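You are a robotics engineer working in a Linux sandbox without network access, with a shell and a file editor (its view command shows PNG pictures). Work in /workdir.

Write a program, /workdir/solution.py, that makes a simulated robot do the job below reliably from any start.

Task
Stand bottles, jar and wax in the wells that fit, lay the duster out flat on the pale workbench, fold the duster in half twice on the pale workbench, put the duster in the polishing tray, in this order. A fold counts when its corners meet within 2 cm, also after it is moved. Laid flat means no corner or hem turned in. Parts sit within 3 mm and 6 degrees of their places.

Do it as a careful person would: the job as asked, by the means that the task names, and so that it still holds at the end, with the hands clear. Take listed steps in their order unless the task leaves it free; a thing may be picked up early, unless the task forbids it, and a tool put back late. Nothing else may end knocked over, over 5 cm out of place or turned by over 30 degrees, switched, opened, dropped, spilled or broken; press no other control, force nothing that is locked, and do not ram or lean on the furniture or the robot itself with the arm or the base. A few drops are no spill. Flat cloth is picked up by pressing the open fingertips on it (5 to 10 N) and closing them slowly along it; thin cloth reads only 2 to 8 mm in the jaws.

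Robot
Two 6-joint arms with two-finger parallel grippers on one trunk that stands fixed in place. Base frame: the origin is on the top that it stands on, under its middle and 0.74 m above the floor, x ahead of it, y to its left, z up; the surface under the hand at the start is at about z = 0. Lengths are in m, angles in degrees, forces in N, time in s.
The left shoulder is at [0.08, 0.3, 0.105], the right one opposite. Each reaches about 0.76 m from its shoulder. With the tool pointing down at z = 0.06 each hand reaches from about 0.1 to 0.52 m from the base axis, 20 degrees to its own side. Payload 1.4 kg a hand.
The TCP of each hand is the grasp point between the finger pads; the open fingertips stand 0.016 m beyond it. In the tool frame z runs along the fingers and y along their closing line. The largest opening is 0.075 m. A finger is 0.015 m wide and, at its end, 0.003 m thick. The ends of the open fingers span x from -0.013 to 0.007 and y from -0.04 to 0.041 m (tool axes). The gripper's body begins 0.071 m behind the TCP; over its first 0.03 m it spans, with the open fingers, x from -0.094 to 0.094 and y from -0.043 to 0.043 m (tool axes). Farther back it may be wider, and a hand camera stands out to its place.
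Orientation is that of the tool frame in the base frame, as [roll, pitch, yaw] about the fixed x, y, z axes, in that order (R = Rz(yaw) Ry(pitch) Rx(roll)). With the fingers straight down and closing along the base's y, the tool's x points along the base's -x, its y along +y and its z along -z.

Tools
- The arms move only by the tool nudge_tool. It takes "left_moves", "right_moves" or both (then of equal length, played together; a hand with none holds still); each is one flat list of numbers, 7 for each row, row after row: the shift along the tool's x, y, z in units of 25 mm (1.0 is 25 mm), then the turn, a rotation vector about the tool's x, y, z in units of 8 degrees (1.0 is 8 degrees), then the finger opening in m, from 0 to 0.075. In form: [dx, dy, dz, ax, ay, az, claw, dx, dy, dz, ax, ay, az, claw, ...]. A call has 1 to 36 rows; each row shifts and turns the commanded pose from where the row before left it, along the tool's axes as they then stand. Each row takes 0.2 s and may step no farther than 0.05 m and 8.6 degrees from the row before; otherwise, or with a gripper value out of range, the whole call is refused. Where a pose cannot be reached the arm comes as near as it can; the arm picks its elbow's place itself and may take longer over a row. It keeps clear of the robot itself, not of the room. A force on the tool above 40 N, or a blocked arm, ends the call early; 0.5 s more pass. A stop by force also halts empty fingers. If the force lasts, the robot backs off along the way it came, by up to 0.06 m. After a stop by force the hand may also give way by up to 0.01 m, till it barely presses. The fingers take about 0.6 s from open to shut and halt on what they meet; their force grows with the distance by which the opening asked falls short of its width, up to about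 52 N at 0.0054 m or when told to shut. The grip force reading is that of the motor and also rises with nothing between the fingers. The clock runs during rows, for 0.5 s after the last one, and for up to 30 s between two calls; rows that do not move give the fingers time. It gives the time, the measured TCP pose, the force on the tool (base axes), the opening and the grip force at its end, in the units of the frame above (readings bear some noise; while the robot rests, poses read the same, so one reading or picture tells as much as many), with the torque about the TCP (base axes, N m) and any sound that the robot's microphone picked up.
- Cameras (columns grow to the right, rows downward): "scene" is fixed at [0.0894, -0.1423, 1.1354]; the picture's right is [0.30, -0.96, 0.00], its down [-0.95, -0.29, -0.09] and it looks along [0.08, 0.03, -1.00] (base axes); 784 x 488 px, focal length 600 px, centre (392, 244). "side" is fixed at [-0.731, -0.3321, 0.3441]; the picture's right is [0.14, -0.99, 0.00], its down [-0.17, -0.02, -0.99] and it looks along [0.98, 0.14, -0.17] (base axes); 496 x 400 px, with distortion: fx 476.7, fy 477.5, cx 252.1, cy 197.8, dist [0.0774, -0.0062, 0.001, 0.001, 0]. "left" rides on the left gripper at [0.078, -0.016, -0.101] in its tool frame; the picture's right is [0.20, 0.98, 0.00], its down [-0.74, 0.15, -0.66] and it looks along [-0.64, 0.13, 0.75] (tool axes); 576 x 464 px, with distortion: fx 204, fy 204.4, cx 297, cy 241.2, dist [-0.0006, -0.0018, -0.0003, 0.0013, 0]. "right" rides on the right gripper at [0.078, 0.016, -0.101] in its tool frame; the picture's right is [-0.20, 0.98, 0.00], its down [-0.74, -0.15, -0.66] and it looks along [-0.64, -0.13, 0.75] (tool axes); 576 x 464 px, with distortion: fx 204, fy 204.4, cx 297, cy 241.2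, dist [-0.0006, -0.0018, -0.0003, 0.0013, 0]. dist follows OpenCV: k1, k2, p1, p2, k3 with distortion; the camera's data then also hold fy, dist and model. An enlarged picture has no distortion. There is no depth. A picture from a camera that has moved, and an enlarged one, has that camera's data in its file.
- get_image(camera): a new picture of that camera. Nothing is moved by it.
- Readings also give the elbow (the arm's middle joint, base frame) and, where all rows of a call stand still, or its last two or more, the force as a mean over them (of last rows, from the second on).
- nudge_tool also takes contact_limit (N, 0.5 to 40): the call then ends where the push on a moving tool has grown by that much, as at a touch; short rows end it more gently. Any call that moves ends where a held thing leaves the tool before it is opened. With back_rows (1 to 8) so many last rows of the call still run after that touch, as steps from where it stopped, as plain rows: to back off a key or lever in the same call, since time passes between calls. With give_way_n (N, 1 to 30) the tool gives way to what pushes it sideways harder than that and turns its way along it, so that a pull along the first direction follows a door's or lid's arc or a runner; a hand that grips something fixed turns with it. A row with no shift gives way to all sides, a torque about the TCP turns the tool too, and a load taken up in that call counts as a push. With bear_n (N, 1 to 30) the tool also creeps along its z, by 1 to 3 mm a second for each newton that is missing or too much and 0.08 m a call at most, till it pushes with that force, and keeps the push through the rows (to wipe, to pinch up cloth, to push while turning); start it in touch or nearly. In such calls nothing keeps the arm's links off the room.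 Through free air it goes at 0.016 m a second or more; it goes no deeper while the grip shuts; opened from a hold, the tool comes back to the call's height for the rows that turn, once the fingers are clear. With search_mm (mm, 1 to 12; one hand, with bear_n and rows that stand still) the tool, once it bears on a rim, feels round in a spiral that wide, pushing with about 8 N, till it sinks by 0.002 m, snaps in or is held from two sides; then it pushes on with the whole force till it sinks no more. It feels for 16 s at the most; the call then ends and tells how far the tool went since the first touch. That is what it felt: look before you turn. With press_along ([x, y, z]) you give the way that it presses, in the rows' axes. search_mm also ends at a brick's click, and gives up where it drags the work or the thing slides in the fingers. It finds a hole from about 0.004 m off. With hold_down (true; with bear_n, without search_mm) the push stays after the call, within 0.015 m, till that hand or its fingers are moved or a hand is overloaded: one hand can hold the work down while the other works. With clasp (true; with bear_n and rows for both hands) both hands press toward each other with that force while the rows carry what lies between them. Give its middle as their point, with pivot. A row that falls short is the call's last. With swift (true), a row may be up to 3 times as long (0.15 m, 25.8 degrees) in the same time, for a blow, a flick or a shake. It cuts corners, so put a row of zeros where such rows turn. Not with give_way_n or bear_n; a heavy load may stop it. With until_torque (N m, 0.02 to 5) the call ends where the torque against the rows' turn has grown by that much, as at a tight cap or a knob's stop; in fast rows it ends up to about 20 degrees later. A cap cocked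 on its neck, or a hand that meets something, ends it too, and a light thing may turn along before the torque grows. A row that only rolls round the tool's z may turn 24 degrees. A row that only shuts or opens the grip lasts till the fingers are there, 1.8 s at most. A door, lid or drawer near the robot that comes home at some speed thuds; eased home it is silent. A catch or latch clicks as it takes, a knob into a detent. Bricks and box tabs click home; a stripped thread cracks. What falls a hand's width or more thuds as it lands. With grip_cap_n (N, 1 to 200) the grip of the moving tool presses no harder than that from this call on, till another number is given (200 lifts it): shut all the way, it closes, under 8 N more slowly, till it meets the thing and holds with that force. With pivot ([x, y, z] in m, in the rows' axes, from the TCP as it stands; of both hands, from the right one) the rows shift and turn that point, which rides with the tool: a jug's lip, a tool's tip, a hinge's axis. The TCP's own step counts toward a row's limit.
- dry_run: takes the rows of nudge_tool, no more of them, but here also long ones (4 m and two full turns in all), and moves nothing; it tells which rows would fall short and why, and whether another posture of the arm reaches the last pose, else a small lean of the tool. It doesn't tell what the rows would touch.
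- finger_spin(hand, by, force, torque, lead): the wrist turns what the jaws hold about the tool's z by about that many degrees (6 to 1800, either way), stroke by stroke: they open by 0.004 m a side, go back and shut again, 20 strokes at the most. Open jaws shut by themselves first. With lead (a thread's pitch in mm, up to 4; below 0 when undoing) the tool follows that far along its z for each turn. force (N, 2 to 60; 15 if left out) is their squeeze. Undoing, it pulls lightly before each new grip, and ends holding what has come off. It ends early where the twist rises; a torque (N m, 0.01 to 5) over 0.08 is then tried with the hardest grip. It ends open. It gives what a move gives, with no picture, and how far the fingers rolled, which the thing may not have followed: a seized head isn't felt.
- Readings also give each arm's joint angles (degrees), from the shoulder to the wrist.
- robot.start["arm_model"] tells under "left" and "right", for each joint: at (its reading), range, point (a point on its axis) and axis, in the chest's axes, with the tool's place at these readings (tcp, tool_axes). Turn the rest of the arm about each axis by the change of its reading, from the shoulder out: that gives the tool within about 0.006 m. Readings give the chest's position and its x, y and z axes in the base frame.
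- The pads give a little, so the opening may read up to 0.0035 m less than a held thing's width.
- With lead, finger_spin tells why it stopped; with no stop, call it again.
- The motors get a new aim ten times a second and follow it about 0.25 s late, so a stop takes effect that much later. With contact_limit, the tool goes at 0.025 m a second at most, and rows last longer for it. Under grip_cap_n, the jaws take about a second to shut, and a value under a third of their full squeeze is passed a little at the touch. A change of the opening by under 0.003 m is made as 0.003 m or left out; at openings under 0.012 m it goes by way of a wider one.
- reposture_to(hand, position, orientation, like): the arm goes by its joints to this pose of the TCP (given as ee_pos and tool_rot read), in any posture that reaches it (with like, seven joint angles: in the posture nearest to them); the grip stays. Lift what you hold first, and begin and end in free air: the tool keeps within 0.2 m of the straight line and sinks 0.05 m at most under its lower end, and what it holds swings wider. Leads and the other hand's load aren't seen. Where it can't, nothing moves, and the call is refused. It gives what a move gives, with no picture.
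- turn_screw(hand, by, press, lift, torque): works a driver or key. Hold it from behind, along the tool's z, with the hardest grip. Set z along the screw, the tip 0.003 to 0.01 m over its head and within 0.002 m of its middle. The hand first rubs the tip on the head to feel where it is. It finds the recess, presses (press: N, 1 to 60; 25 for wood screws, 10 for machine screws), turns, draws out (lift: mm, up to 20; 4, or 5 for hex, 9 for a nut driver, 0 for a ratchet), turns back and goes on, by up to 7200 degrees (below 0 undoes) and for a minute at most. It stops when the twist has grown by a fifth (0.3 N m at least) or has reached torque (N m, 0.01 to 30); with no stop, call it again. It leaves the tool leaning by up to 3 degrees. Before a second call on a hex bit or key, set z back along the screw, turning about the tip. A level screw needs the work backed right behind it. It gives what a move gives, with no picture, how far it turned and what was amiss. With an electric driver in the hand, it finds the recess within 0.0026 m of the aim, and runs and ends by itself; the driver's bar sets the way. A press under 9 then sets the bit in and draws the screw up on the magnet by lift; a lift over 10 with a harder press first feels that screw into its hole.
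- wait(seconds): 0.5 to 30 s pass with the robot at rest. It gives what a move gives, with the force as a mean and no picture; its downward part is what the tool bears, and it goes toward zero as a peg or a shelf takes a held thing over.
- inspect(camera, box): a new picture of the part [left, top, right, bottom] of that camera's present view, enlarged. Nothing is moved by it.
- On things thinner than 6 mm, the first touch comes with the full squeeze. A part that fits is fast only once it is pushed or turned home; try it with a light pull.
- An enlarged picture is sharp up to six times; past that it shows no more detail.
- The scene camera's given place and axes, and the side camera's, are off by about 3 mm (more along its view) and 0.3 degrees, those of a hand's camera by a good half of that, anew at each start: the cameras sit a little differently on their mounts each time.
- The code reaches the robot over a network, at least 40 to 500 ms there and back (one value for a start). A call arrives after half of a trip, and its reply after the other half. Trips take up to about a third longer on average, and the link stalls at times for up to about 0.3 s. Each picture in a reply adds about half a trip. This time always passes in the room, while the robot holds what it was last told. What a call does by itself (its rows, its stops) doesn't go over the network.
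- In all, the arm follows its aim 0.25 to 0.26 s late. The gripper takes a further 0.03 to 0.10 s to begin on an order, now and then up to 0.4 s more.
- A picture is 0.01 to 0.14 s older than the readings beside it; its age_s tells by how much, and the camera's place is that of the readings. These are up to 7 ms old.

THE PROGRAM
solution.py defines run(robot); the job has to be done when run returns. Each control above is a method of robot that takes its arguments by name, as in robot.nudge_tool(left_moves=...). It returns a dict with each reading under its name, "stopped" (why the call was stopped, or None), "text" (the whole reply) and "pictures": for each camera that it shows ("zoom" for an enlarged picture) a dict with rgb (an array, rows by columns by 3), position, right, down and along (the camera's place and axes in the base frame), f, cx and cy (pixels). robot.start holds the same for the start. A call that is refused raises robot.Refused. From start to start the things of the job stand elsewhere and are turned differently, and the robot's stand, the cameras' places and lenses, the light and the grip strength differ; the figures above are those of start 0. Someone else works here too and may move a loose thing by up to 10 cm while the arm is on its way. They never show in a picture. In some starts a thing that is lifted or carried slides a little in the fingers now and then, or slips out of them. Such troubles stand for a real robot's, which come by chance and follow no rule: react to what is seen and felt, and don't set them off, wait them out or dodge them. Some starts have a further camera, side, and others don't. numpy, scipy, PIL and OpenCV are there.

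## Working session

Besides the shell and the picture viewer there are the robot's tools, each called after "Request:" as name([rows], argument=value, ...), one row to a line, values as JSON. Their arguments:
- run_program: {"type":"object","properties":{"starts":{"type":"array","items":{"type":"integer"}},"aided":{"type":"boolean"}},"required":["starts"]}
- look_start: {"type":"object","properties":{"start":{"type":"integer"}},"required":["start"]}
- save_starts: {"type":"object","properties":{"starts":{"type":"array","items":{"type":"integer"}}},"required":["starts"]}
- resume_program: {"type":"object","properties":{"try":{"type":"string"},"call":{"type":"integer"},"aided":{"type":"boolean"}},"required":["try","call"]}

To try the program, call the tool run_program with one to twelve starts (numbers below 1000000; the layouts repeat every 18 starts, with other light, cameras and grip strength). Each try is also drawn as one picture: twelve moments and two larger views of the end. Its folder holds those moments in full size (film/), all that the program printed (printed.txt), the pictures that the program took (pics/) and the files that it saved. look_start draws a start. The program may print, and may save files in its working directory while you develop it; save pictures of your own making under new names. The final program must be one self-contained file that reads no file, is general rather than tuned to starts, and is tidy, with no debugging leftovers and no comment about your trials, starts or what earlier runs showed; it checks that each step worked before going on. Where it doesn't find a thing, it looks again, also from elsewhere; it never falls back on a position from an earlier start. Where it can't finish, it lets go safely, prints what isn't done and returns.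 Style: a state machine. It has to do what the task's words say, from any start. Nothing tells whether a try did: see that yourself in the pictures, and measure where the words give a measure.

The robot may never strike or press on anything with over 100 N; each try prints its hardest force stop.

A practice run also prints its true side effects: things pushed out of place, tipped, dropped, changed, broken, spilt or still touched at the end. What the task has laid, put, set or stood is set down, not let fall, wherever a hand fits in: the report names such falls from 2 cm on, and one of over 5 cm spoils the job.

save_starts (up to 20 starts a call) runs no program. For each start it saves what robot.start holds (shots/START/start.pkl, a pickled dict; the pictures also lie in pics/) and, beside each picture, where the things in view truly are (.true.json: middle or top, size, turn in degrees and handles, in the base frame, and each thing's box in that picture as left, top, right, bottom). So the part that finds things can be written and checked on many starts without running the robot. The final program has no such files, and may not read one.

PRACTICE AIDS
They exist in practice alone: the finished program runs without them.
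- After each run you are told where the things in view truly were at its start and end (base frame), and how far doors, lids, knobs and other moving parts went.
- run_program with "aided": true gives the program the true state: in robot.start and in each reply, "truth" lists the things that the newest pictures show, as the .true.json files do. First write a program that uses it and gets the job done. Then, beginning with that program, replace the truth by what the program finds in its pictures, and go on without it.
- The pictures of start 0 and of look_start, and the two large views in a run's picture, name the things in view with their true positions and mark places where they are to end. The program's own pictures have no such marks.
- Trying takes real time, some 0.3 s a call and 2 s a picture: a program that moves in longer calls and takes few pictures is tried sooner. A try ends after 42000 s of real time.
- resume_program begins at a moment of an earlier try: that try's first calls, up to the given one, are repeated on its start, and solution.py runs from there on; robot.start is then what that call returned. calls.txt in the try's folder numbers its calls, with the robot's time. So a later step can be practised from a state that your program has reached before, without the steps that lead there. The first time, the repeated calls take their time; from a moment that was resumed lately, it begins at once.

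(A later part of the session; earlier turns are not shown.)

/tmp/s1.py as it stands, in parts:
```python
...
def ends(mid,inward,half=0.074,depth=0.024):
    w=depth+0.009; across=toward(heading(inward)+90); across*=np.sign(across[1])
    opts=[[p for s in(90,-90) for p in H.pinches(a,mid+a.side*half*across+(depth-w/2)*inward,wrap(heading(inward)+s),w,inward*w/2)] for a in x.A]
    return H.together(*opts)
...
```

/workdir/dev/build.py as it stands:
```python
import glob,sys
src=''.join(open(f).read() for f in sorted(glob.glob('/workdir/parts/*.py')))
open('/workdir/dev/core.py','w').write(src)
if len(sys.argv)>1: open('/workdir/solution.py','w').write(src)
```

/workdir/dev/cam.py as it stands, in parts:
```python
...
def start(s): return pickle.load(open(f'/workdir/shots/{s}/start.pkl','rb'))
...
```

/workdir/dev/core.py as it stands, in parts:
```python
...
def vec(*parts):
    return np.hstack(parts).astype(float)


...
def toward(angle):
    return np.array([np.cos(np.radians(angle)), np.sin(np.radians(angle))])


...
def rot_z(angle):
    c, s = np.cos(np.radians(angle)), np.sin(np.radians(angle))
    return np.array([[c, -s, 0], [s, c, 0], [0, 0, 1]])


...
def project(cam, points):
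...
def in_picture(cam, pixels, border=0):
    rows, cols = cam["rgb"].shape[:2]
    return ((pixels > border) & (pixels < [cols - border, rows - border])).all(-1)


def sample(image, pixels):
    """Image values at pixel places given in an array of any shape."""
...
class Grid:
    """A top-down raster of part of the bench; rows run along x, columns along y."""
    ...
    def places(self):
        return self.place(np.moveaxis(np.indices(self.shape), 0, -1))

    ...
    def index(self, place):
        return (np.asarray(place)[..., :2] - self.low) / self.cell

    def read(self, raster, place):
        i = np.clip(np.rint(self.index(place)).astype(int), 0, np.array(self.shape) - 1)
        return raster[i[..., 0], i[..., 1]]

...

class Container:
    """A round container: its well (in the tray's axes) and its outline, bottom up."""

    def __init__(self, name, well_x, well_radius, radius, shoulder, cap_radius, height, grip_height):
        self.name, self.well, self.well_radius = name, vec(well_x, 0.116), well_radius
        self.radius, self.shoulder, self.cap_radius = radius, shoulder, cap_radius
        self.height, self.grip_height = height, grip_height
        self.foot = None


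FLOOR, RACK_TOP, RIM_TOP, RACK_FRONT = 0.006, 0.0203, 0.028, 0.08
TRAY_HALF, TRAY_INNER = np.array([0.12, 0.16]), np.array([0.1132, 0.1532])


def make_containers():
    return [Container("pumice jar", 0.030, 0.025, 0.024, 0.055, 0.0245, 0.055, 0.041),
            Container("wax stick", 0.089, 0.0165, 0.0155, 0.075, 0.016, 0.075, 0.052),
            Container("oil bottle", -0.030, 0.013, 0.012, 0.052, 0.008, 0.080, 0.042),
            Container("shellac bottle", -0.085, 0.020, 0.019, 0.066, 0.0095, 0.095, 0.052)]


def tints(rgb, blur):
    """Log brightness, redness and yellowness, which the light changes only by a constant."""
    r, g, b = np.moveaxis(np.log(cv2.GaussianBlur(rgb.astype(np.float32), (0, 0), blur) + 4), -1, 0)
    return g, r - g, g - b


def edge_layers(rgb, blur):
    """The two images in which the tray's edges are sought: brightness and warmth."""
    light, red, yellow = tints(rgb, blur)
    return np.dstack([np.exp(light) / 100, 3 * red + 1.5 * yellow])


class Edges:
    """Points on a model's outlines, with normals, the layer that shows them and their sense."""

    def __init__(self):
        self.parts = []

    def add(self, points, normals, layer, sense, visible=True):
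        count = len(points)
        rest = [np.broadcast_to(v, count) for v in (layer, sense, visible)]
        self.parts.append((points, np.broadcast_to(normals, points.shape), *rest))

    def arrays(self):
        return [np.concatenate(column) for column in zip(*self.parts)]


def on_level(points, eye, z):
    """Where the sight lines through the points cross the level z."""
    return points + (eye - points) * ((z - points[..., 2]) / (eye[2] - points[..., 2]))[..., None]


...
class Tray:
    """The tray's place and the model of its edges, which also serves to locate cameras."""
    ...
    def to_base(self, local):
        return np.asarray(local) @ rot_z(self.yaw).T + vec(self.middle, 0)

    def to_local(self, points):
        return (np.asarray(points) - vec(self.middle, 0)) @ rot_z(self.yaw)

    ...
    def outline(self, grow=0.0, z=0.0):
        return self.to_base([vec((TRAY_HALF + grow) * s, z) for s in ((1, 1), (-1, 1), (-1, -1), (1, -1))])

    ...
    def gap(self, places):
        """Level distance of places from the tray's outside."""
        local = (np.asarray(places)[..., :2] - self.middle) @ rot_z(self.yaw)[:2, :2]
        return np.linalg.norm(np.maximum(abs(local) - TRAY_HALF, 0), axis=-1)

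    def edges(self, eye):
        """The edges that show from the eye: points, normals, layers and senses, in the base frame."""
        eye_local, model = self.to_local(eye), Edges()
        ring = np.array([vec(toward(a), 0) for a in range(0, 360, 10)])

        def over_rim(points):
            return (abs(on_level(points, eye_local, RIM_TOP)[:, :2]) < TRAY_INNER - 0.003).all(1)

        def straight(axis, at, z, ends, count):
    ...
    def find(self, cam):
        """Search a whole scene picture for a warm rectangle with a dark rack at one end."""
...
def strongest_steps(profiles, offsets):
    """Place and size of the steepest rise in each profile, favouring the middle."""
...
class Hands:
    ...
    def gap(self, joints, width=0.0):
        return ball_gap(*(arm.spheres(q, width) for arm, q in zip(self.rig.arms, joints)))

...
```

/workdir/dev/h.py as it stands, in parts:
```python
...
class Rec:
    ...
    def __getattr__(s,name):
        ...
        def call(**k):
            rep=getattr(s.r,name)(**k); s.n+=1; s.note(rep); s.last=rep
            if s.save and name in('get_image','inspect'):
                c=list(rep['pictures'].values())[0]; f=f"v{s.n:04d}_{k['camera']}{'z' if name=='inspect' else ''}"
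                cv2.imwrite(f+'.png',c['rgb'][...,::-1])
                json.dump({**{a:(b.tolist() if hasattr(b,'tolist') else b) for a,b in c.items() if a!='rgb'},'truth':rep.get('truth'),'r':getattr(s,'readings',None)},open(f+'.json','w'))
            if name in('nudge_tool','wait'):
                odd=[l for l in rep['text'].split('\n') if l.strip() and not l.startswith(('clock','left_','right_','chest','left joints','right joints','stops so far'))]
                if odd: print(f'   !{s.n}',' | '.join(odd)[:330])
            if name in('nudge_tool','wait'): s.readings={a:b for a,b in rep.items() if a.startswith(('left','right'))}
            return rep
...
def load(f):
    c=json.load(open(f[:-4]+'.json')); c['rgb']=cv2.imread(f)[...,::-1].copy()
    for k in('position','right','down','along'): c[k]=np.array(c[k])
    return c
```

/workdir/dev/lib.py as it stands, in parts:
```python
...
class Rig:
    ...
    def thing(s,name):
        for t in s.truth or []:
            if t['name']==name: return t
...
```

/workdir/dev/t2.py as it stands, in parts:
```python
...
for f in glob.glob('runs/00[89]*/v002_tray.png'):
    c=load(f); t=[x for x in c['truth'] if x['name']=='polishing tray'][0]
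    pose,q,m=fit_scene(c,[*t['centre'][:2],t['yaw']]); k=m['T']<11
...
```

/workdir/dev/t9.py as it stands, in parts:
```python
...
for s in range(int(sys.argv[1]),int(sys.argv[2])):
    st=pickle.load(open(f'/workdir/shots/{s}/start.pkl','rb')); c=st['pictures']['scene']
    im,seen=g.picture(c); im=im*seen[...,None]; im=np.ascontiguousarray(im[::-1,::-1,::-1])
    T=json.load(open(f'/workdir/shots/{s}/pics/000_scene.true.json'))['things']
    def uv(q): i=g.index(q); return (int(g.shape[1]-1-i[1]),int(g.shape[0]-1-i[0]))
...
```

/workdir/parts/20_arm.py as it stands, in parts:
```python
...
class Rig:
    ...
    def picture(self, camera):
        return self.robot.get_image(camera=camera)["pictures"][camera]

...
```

View /workdir/view/m.png

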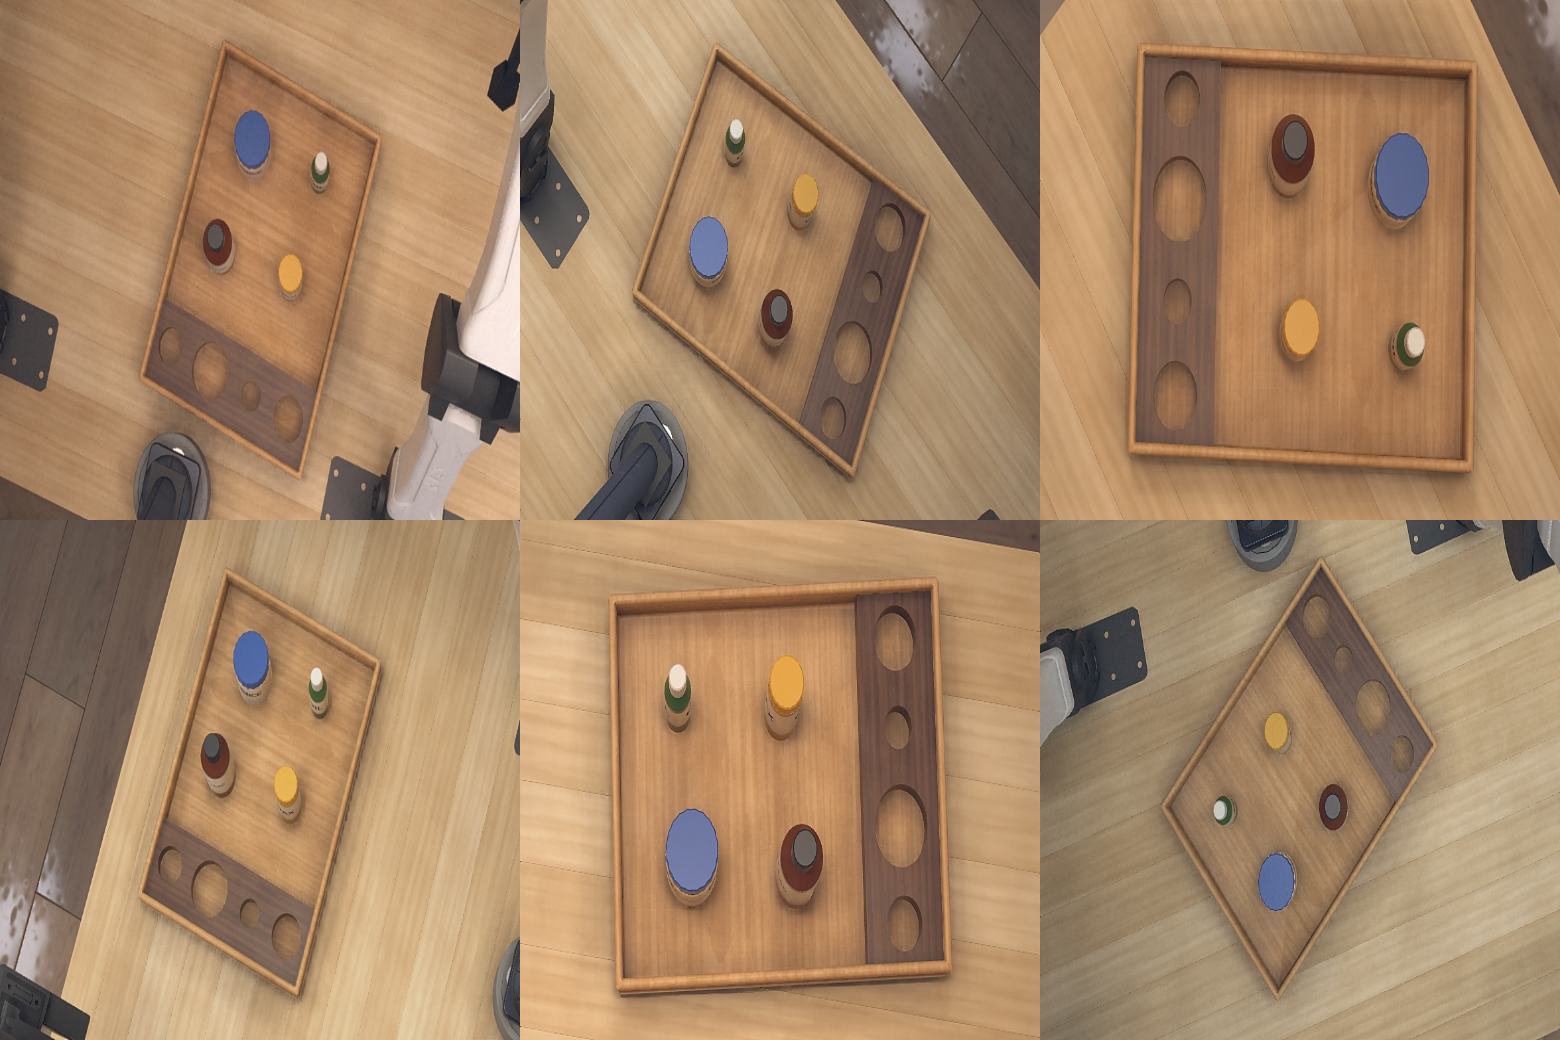

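```bash
cd /workdir; cat > dev/t10.py <<'E'
from h import *; from core import *
import collections
D=collections.defaultdict(list)
spec={'pumice jar':[(0.061,0,0.02)],'wax stick':[(0.081,0,0.012)],'oil bottle':[(0.086,0,0.005),(0.062,0.0095,0.0105)],'shellac bottle':[(0.101,0,0.006),(0.074,0.014,0.016)]}
for s in range(36):
    st=pickle.load(open(f'/workdir/shots/{s}/start.pkl','rb')); c=st['pictures']['scene']
    T={t['name']:t for t in json.load(open(f'/workdir/shots/{s}/pics/000_scene.true.json'))['things'] if 'centre' in t}
    tray=Tray(make_containers()); tray.find(c); tt=T['polishing tray']
    t3=np.dstack(tints(c['rgb'],0.5))
    floor=np.median(sample(t3,project(c,tray.to_base([vec(x,y,FLOOR) for x in np.linspace(-.1,.1,15) for y in np.linspace(-.14,.07,15)]))),0)
    D['floor'].append(floor); D['floor max'].append(c['rgb'].max((0,1)))
    D['rack'].append(np.median(sample(t3,project(c,tray.to_base([vec(x,0.087,RACK_TOP) for x in np.linspace(-.1,.1,15)]))),0)-floor)
    D['bench'].append(np.median(sample(t3,project(c,tray.outline(0.02))),0)-floor)
    for n,parts in spec.items():
        if n not in T: print(s,n,'missing'); continue
        foot=tray.to_base((np.array(T[n]['centre'])-tt['centre'])@rot_z(tt['yaw'])*[1,1,0])
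        for k,(z,r0,r1) in enumerate(parts):
            P=np.array([foot+vec(r*toward(a),z) for r in np.linspace(r0,r1,4) for a in range(0,360,20)])
            D[n,k].append(np.median(sample(t3,project(c,P)),0)-floor)
for k,v in D.items(): v=np.array(v); print(k,np.median(v,0),v.min(0),v.max(0))
E
python3 dev/t10.py; grep -h -i -E "tall|wax|oil" runs/026_start0/printed.txt | head
```

```text
floor [4.924 0.285 0.363] [4.727 0.218 0.289] [5.186 0.342 0.434]
floor max [255. 255. 255.] [253 248 241] [255 255 255]
rack [-0.434 -0.008 -0.203] [-0.586 -0.064 -0.23 ] [-0.263  0.06  -0.137]
bench [ 0.166 -0.089 -0.068] [-0.077 -0.138 -0.147] [ 0.267 -0.065 -0.028]
('pumice jar', 0) [-0.198 -0.44  -0.702] [-0.366 -0.65  -0.842] [-0.058 -0.323 -0.567]
('wax stick', 0) [ 0.217 -0.001  0.386] [ 0.194 -0.099  0.23 ] [0.285 0.032 0.623]
('oil bottle', 0) [ 0.471 -0.233 -0.283] [ 0.369 -0.311 -0.342] [ 0.545 -0.219 -0.234]
('oil bottle', 1) [-0.403 -0.222  0.064] [-0.64  -0.265 -0.081] [-0.051 -0.094  0.144]
('shellac bottle', 0) [-0.434 -0.219 -0.317] [-0.741 -0.279 -0.433] [-0.191 -0.188 -0.268]
('shellac bottle', 1) [-0.89   0.274 -0.112] [-1.008  0.224 -0.22 ] [-0.762  0.337  0.027]
```

```bash
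cd /workdir; for r in 027 034 035 036 046 047; do echo "== $r"; tail -n +3 runs/${r}_start9/solution.py | cut -c1-220; done
```

```text
== 027
def run(robot):
    x=X(robot,*CK[9]); a=x.near; rig=x.rig; sg=x.sg
    c=np.array(x.rec.truth['duster']['centre']); b=a.bearing(c)
    x.pinch(a,c[:2]-0.03*toward(b),[b],0.06,0.09); t=a.tip()
    def hanglay(tag,yaw0):
        t=a.tip()
        x.carry([a],[[vec(t[:2],0.1,a.yaw)],[vec(0.33,t[1],0.3,(a.yaw+yaw0)/2)],[vec(0.35,(t[1]-0.08*sg)/2,0.56,yaw0)],[vec(0.33,-0.08*sg,0.56,yaw0)]])
        shake(rig,[a]); rig.picture('side')
        x.carry([a],[[vec(0.33,-0.09*sg,0.48,yaw0)],[vec(0.31,0.2*sg,0.15,yaw0)],[vec(0.3,0.37*sg,0.03,yaw0)]])
        o=x.look(tag,[]); return o
    o=hanglay('first',-55*sg); x.ck()
    for k in range(3):
        t=a.tip(); x.drop([a]); o=x.look('free')
        c=o.rim[np.argmax(np.linalg.norm(o.rim-t[:2],axis=1))]
        near=o.grid.places()[o.mask&(np.linalg.norm(o.grid.places()-c,axis=2)<0.04)]; d=heading(near.mean(0)-c)
        x.pinch(a,c+0.03*toward(d),[d+180,d])
        o=hanglay('corner',-55*sg); x.ck()
== 034
def run(robot):
    x=X(robot,'033_start9',115); a=x.near; b=x.far; rig=x.rig; sg=x.sg
    x.inward('taut40',0.40,0.2,0.25)
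    x.inward('taut42',0.42,0.2,0.25)
    x.inward('slack26',0.26,0.16,0.30)
    x.inward('slack26',0.26,0.16,0.30)
== 035
def run(robot):
    x=X(robot,'032_start9',127); a=x.near; b=x.far; rig=x.rig; sg=x.sg
    def say(t): print(t,b.reading('width'),b.reading('grasp_force'))
    b.hold(0.0,rows=1); say('again')
    b.hold(0.0,rows=5,grip_cap_n=40); say('cap40')
    b.hold(0.0,rows=5); say('..')
    b.hold(0.0,rows=5,grip_cap_n=20); say('cap20')
    b.hold(0.0,rows=5,grip_cap_n=200); say('cap200')
    b.shift(0.03*UP); say('up')
    b.hold(0.001,rows=3); say('0.001')
    b.hold(0.0,rows=3); say('0')
    print(x.rec.last['text'])
== 036
def run(robot):
    x=X(robot,'033_start9',115); H=x.H
    keep=x.near
    for it in range(7):
        x.inward(); b=x.rig.other(keep); H.let_go([b]); o=x.look('lay'); x.ck()
        if o.area>0.8*SIDE**2: break
        for t in sorted(x.t,key=lambda t:t.oddness/100-3*t.place[0]):
            p=x.at(b,t) if dist(t.place,keep.tip()[:2])>0.15 else None
            if p:
                ok=H.take(p); print('  take',b.name,t.place,int(t.angle),b.reading('width'),b.reading('grasp_force'))
                if ok: break
== 046
def run(robot):
    x=X(robot,'044_start9',680); H=x.H; x.show=0
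    span=dist(x.L.tip(),x.R.tip()); print(span)
    at=lambda a,z: bar(vec(a,0.03),z,span,(-90,90))
    H.carry(x.A,[at(0.29,0.36),at(0.28,0.325),at(0.42,0.25),at(0.43,0.12),at(0.43,0.03)])
    H.let_go(x.A); x.look('out'); x.ck()
    w=0.05; e1,e2=0.029,0.016; y0=-90
    tips=[max(x.t,key=lambda t:t.place@[-1,s*.7]) for s in (1,-1)]
    turn=wrap(heading(tips[0].place-tips[1].place)-90)
    P=[H.reach(a,x.o.spot(t,turn+a.side*y0,w),turn+a.side*y0,w) for a,t in zip(x.A,tips)]
    pair=Pair(P,turn,0.03)
    if not x.both(pair): x.look('fail'); return
    H.carry(x.A,[*pair.lift,pair.at(0.43,0.44)]); H.shake(x.A,2); x.ck()
    H.carry(x.A,[pair.at(*s) for s in((0.58,0.35),(0.57,0.325),(0.40,0.24),(0.22,0.05),(0.18,0.015))])
    x.look('H',False); x.ck()
    x.rig.follow(x.A,[[(a.aimed()[0]+[0,0,-0.008],a.aimed()[1]) for a in x.A]],step=0.01)
    for a in x.A:
        press=dict(bear_n=5,press_along=(a.aimed()[1].T@-UP).tolist())
        a.hold(rows=6,**press)
        for wd in (0.015,0.03,0.05): a.hold(wd,**press)
    H.let_go(x.A,0.05); x.look('flat'); x.ck()
== 047
def run(robot):
    x=X(robot,'046_start9',686); H=x.H; x.show=0; x.look('0')
    w=0.05; y0=0
    tips=[max(x.t,key=lambda t:t.place@[-1,s*.7]) for s in (1,-1)]
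    turn=wrap(heading(tips[0].place-tips[1].place)-90)
    P=[H.reach(a,t.place+0.014*toward(turn)-a.side*0.031*toward(turn+90),turn+a.side*y0,w) for a,t in zip(x.A,tips)]
    pair=Pair(P,turn,0.03)
    if not x.both(pair): x.look('fail'); return
    H.carry(x.A,[*pair.lift,pair.at(0.43,0.44)]); H.shake(x.A,2); x.ck()
    H.carry(x.A,[pair.at(*s) for s in((0.58,0.35),(0.57,0.325),(0.40,0.24),(0.22,0.05),(0.17,0.015))])
    x.look('H',False); x.ck()
    x.rig.follow(x.A,[[(a.aimed()[0]+[0,0,-0.008],a.aimed()[1]) for a in x.A]],step=0.01)
    for a in x.A:
        press=dict(bear_n=5,press_along=(a.aimed()[1].T@-UP).tolist())
        a.hold(rows=6,**press)
        for wd in (0.015,0.03,0.05): a.hold(wd,**press)
    H.let_go(x.A,0.05); x.look('flat'); x.ck()
```

```bash
cd /workdir; python3 - <<'E'
import cv2,glob,numpy as np,json
ims=[]
for s in (5,23,2):
    for c in('scene','side'):
        f=f'shots/{s}/pics/000_{c}.png'
        i=cv2.imread(f); 
        if i is None: i=np.zeros((400,496,3),np.uint8)
        else: print(s,c,json.load(open(f[:-4]+'.json'))['position'])
        ims.append(cv2.resize(i,(int(i.shape[1]*320/i.shape[0]),320)))
cv2.imwrite('view/m.png',np.vstack([np.hstack(ims[k:k+2]) for k in(0,2,4)]))
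E
```

```text
5 scene [-0.1131, 0.0054, 1.0681]
5 side [1.8239, 0.2297, 0.5402]
23 scene [-0.0146, 0.1136, 1.1035]
23 side [1.0129, 0.3806, 0.5316]
2 scene [-0.0044, 0.1908, 1.0928]
2 side [1.4397, 0.2577, 0.6368]
```

View /workdir/view/m.png

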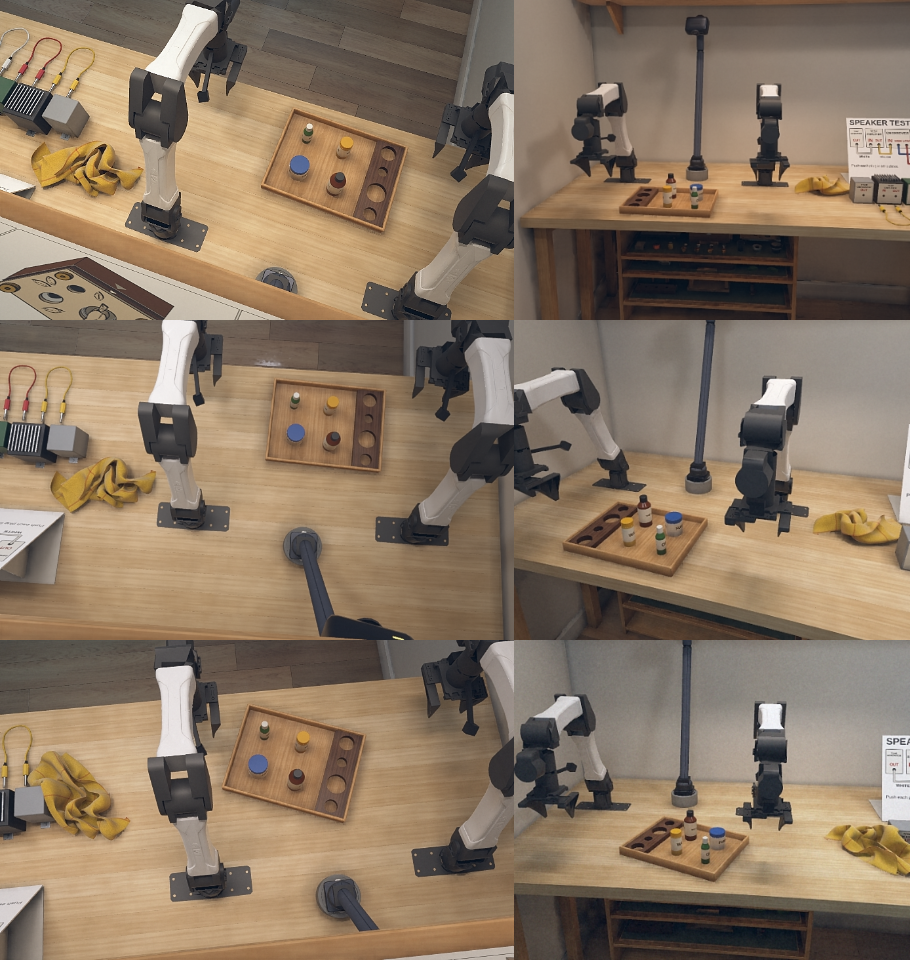

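```bash
cd /workdir; python3 - <<'E'
import re
p='parts/30_tray.py'; s=open(p).read()
a=s.index('class Container:'); b=s.index('def tints(')
new='''FLOOR, RACK_TOP, RIM_TOP, RACK_FRONT = 0.006, 0.0203, 0.028, 0.08
TRAY_HALF, TRAY_INNER = np.array([0.12, 0.16]), np.array([0.1132, 0.1532])
FREE_FLOOR = np.array([0.0, -0.036])
TINT_SPREAD = np.array([0.3, 0.12, 0.16])


class Container:
    """A round container, its well in the tray's axes, and the coloured rings by which it is known.

    A ring is (height, inner radius, outer radius, tints against the tray's floor); the first is the top.
    """

    def __init__(self, name, well_x, well_radius, radius, grip_height, rings):
        self.name, self.well, self.well_radius = name, vec(well_x, 0.116), well_radius
        self.radius, self.grip_height, self.rings = radius, grip_height, rings
        self.height, self.foot = rings[0][0], None

    def find(self, cam, layers, tray):
        """Look for the container in and round the tray; tells whether it was seen."""
        grid = Grid(tray.middle - 0.33, tray.middle + 0.33, 0.0015)
        away = np.hypot(*(np.indices((45, 45)) - 22)) * grid.cell
        score = 1.0
        for height, inner, outer, tint in self.rings:
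            pixels = project(cam, np.dstack([grid.places(), np.full(grid.shape, FLOOR + height)]))
            alike = np.exp(-0.5 * (((sample(layers, pixels) - tint) / TINT_SPREAD) ** 2).sum(-1)) * in_picture(cam, pixels)
            within, around = (cv2.filter2D(alike, -1, ring / ring.sum()) for ring in
                              ((away >= inner) & (away <= outer), abs(away - outer - 0.005) < 0.002))
            score = score * (np.sqrt(abs(within)) if inner else np.maximum(within - around, 0))
        if score.max() < 0.12:
            return False
        place = grid.place(np.unravel_index(score.argmax(), score.shape))
        level = FLOOR if tray.gap(place) == 0 else 0.0
        top = on_level(vec(place, FLOOR + self.height), cam["position"], level + self.height)
        self.foot = vec(self.fit_top(cam, layers, top), level)
        return True

    def fit_top(self, cam, layers, top):
        """The middle of the circle at which the top's colour ends."""
        rays = np.array([vec(toward(angle), 0) for angle in range(0, 360, 10)])
        radius, offsets = self.rings[0][2], np.arange(-0.004, 0.0041, 0.0004)
        for _ in range(2):
            own = np.median(sample(layers, project(cam, top + 0.5 * radius * rays)), 0)
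            seen = sample(layers, project(cam, top + (radius + offsets)[:, None] * rays[:, None]))
            place, _ = strongest_steps(np.minimum(np.linalg.norm(seen - own, axis=-1), 0.5), offsets)
            fit = least_squares(lambda x: rays[:, :2] @ x[:2] + x[2] - 1000 * place, np.zeros(3), loss="cauchy", f_scale=0.4)
            top = top + vec(fit.x[:2], 0) / 1000
        return top[:2]


def make_containers():
    return [Container("wax stick", 0.089, 0.0165, 0.016, 0.052, [(0.075, 0, 0.016, (0.22, -0.01, 0.4))]),
            Container("shellac bottle", -0.085, 0.020, 0.0195, 0.052,
                      [(0.095, 0, 0.0095, (-0.45, -0.22, -0.33)), (0.068, 0.012, 0.018, (-0.89, 0.27, -0.11))]),
            Container("pumice jar", 0.030, 0.025, 0.0245, 0.041, [(0.055, 0, 0.0245, (-0.2, -0.46, -0.7))]),
            Container("oil bottle", -0.030, 0.013, 0.0125, 0.042,
                      [(0.080, 0, 0.008, (0.47, -0.24, -0.28)), (0.056, 0.008, 0.012, (-0.6, -0.35, 0.08))])]


'''
s=s[:a]+new+s[b:]
s=s.replace('''    def edges(self, eye):''','''    def find_containers(self, cam):
        """Note where the containers stand; gives those that the picture does not show."""
        layers = np.dstack(tints(cam["rgb"], 0.6))
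        floor = self.to_base([vec(x, y, FLOOR) for x in np.linspace(-0.1, 0.1, 15) for y in np.linspace(-0.14, 0.07, 15)])
        if self.tint is None or not self.filled:
            self.tint = np.median(sample(layers, project(cam, floor)), 0)
        return [thing for thing in self.containers if not thing.find(cam, layers - self.tint, self)]

    def edges(self, eye):''').replace('''        if self.tint is None or not self.filled:
            self.tint = np.median(sample(layers, project(cam, floor)), 0)
        return [thing for thing in self.containers if not thing.find(cam, layers - self.tint, self)]''','''        layers -= np.median(sample(layers, project(cam, floor)), 0)
        return [thing for thing in self.containers if not thing.find(cam, layers, self)]''')
open(p,'w').write(s)
E
python3 dev/build.py; cat > dev/t10.py <<'E'
from h import *; from core import *
import core
def test(tag,c,T,st):
    tray=Tray(make_containers()); tray.find(st); 
    if c is not st: tray.fit(c)
    tt=T['polishing tray']; t0=time.time()
    miss=tray.find_containers(c)
    E=[1000*(tray.to_local(t.foot)-(np.array(T[t.name]['centre'])-tt['centre'])@rot_z(tt['yaw']))[:2] if t.foot is not None else vec(99,99) for t in tray.containers]
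    return np.array(E)
A=[]
for s in range(36):
    st=pickle.load(open(f'/workdir/shots/{s}/start.pkl','rb')); c=st['pictures']['scene']
    T={t['name']:t for t in json.load(open(f'/workdir/shots/{s}/pics/000_scene.true.json'))['things'] if 'centre' in t}
    E=test(s,c,T,c); A.append(E)
    if abs(E).max()>3: print(s,E.round(1).tolist())
    for f in sorted(glob.glob(f'/workdir/runs/024_start{s}/v*scenez.png'))[:1]:
        print('zoom',s,test(s,load(f),T,c).round(1).tolist())
A=np.array(A); print(np.median(A,0),np.median(abs(A),0))
E
python3 dev/t10.py
```

```text
zoom 0 [[0.2, -0.4], [-0.5, -0.4], [-0.3, -0.1], [0.2, -0.4]]
zoom 1 [[-0.2, -1.3], [0.2, -0.5], [-0.2, -1.3], [0.1, -0.0]]
zoom 4 [[-0.3, -0.9], [0.8, -0.9], [-0.0, -1.4], [-0.5, -0.4]]
zoom 9 [[0.2, -0.8], [-0.4, -0.2], [0.9, 0.2], [1.5, -0.8]]
15 [[224.2, 306.5], [0.4, 0.7], [1.1, -0.2], [1.0, 0.3]]
zoom 15 [[-0.2, -0.1], [0.0, 1.0], [0.6, 0.0], [0.5, 0.7]]
zoom 16 [[-0.9, -0.6], [-0.5, -0.1], [0.3, -0.2], [-0.2, -1.1]]
[[ 0.047 -0.897]
 [ 0.087 -0.606]
 [ 0.228 -0.743]
 [ 0.231 -0.504]] [[0.782 0.943]
 [0.791 0.689]
 [1.121 1.03 ]
 [1.288 0.619]]
```

```bash
cd /workdir; python3 - <<'E'
p='parts/30_tray.py'; s=open(p).read()
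s=s.replace("        score = 1.0\n","        score = np.exp(-tray.gap(grid.places()) / 0.15)\n")
open(p,'w').write(s)
E
python3 dev/build.py; cat > dev/t11.py <<'E'
from h import *; from core import *
g=Grid([-0.25,-1.0],[0.8,1.0],0.005); ims=[]
for s in range(int(sys.argv[1]),int(sys.argv[2])):
    st=pickle.load(open(f'/workdir/shots/{s}/start.pkl','rb')); c=st['pictures']['scene']
    tray=Tray(make_containers()); tray.find(c); P=g.places(); gap=tray.gap(P)
    rgb,seen=g.picture(c); y=tints(rgb,0.7)[2]
    wood=np.percentile(y[seen&(gap>0.01)&(gap<0.1)&(P[...,0]<0.44)],60)
    bare=seen&(y>wood-0.085); cloth=seen&(y>wood+0.2)&(gap>0.01)
    o=np.zeros(g.shape+(3,),np.uint8); o[seen]=(60,60,60); o[bare]=(200,200,200); o[cloth]=(0,200,255)
    for n in('left','right'):
        c=st['pictures'][n]; rgb,sn=g.picture(c); y=tints(rgb,0.7)[2]; sn&=np.linalg.norm(P-c['position'][:2],axis=2)<0.55
        w=np.percentile(y[sn&bare&~cloth&(gap>0.02)],70); b=sn&(y>w-0.085)&~bare; o[b]=(255,150,100)
    o=np.ascontiguousarray(o[::-1,::-1]); cv2.putText(o,str(s),(2,14),0,0.5,(0,255,0),2); ims.append(o)
cv2.imwrite('/workdir/view/m.png',np.vstack([np.hstack(ims[i:i+4]) for i in range(0,len(ims),4)]))
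E
python3 dev/t11.py 0 20
```

```text
(no output)
```

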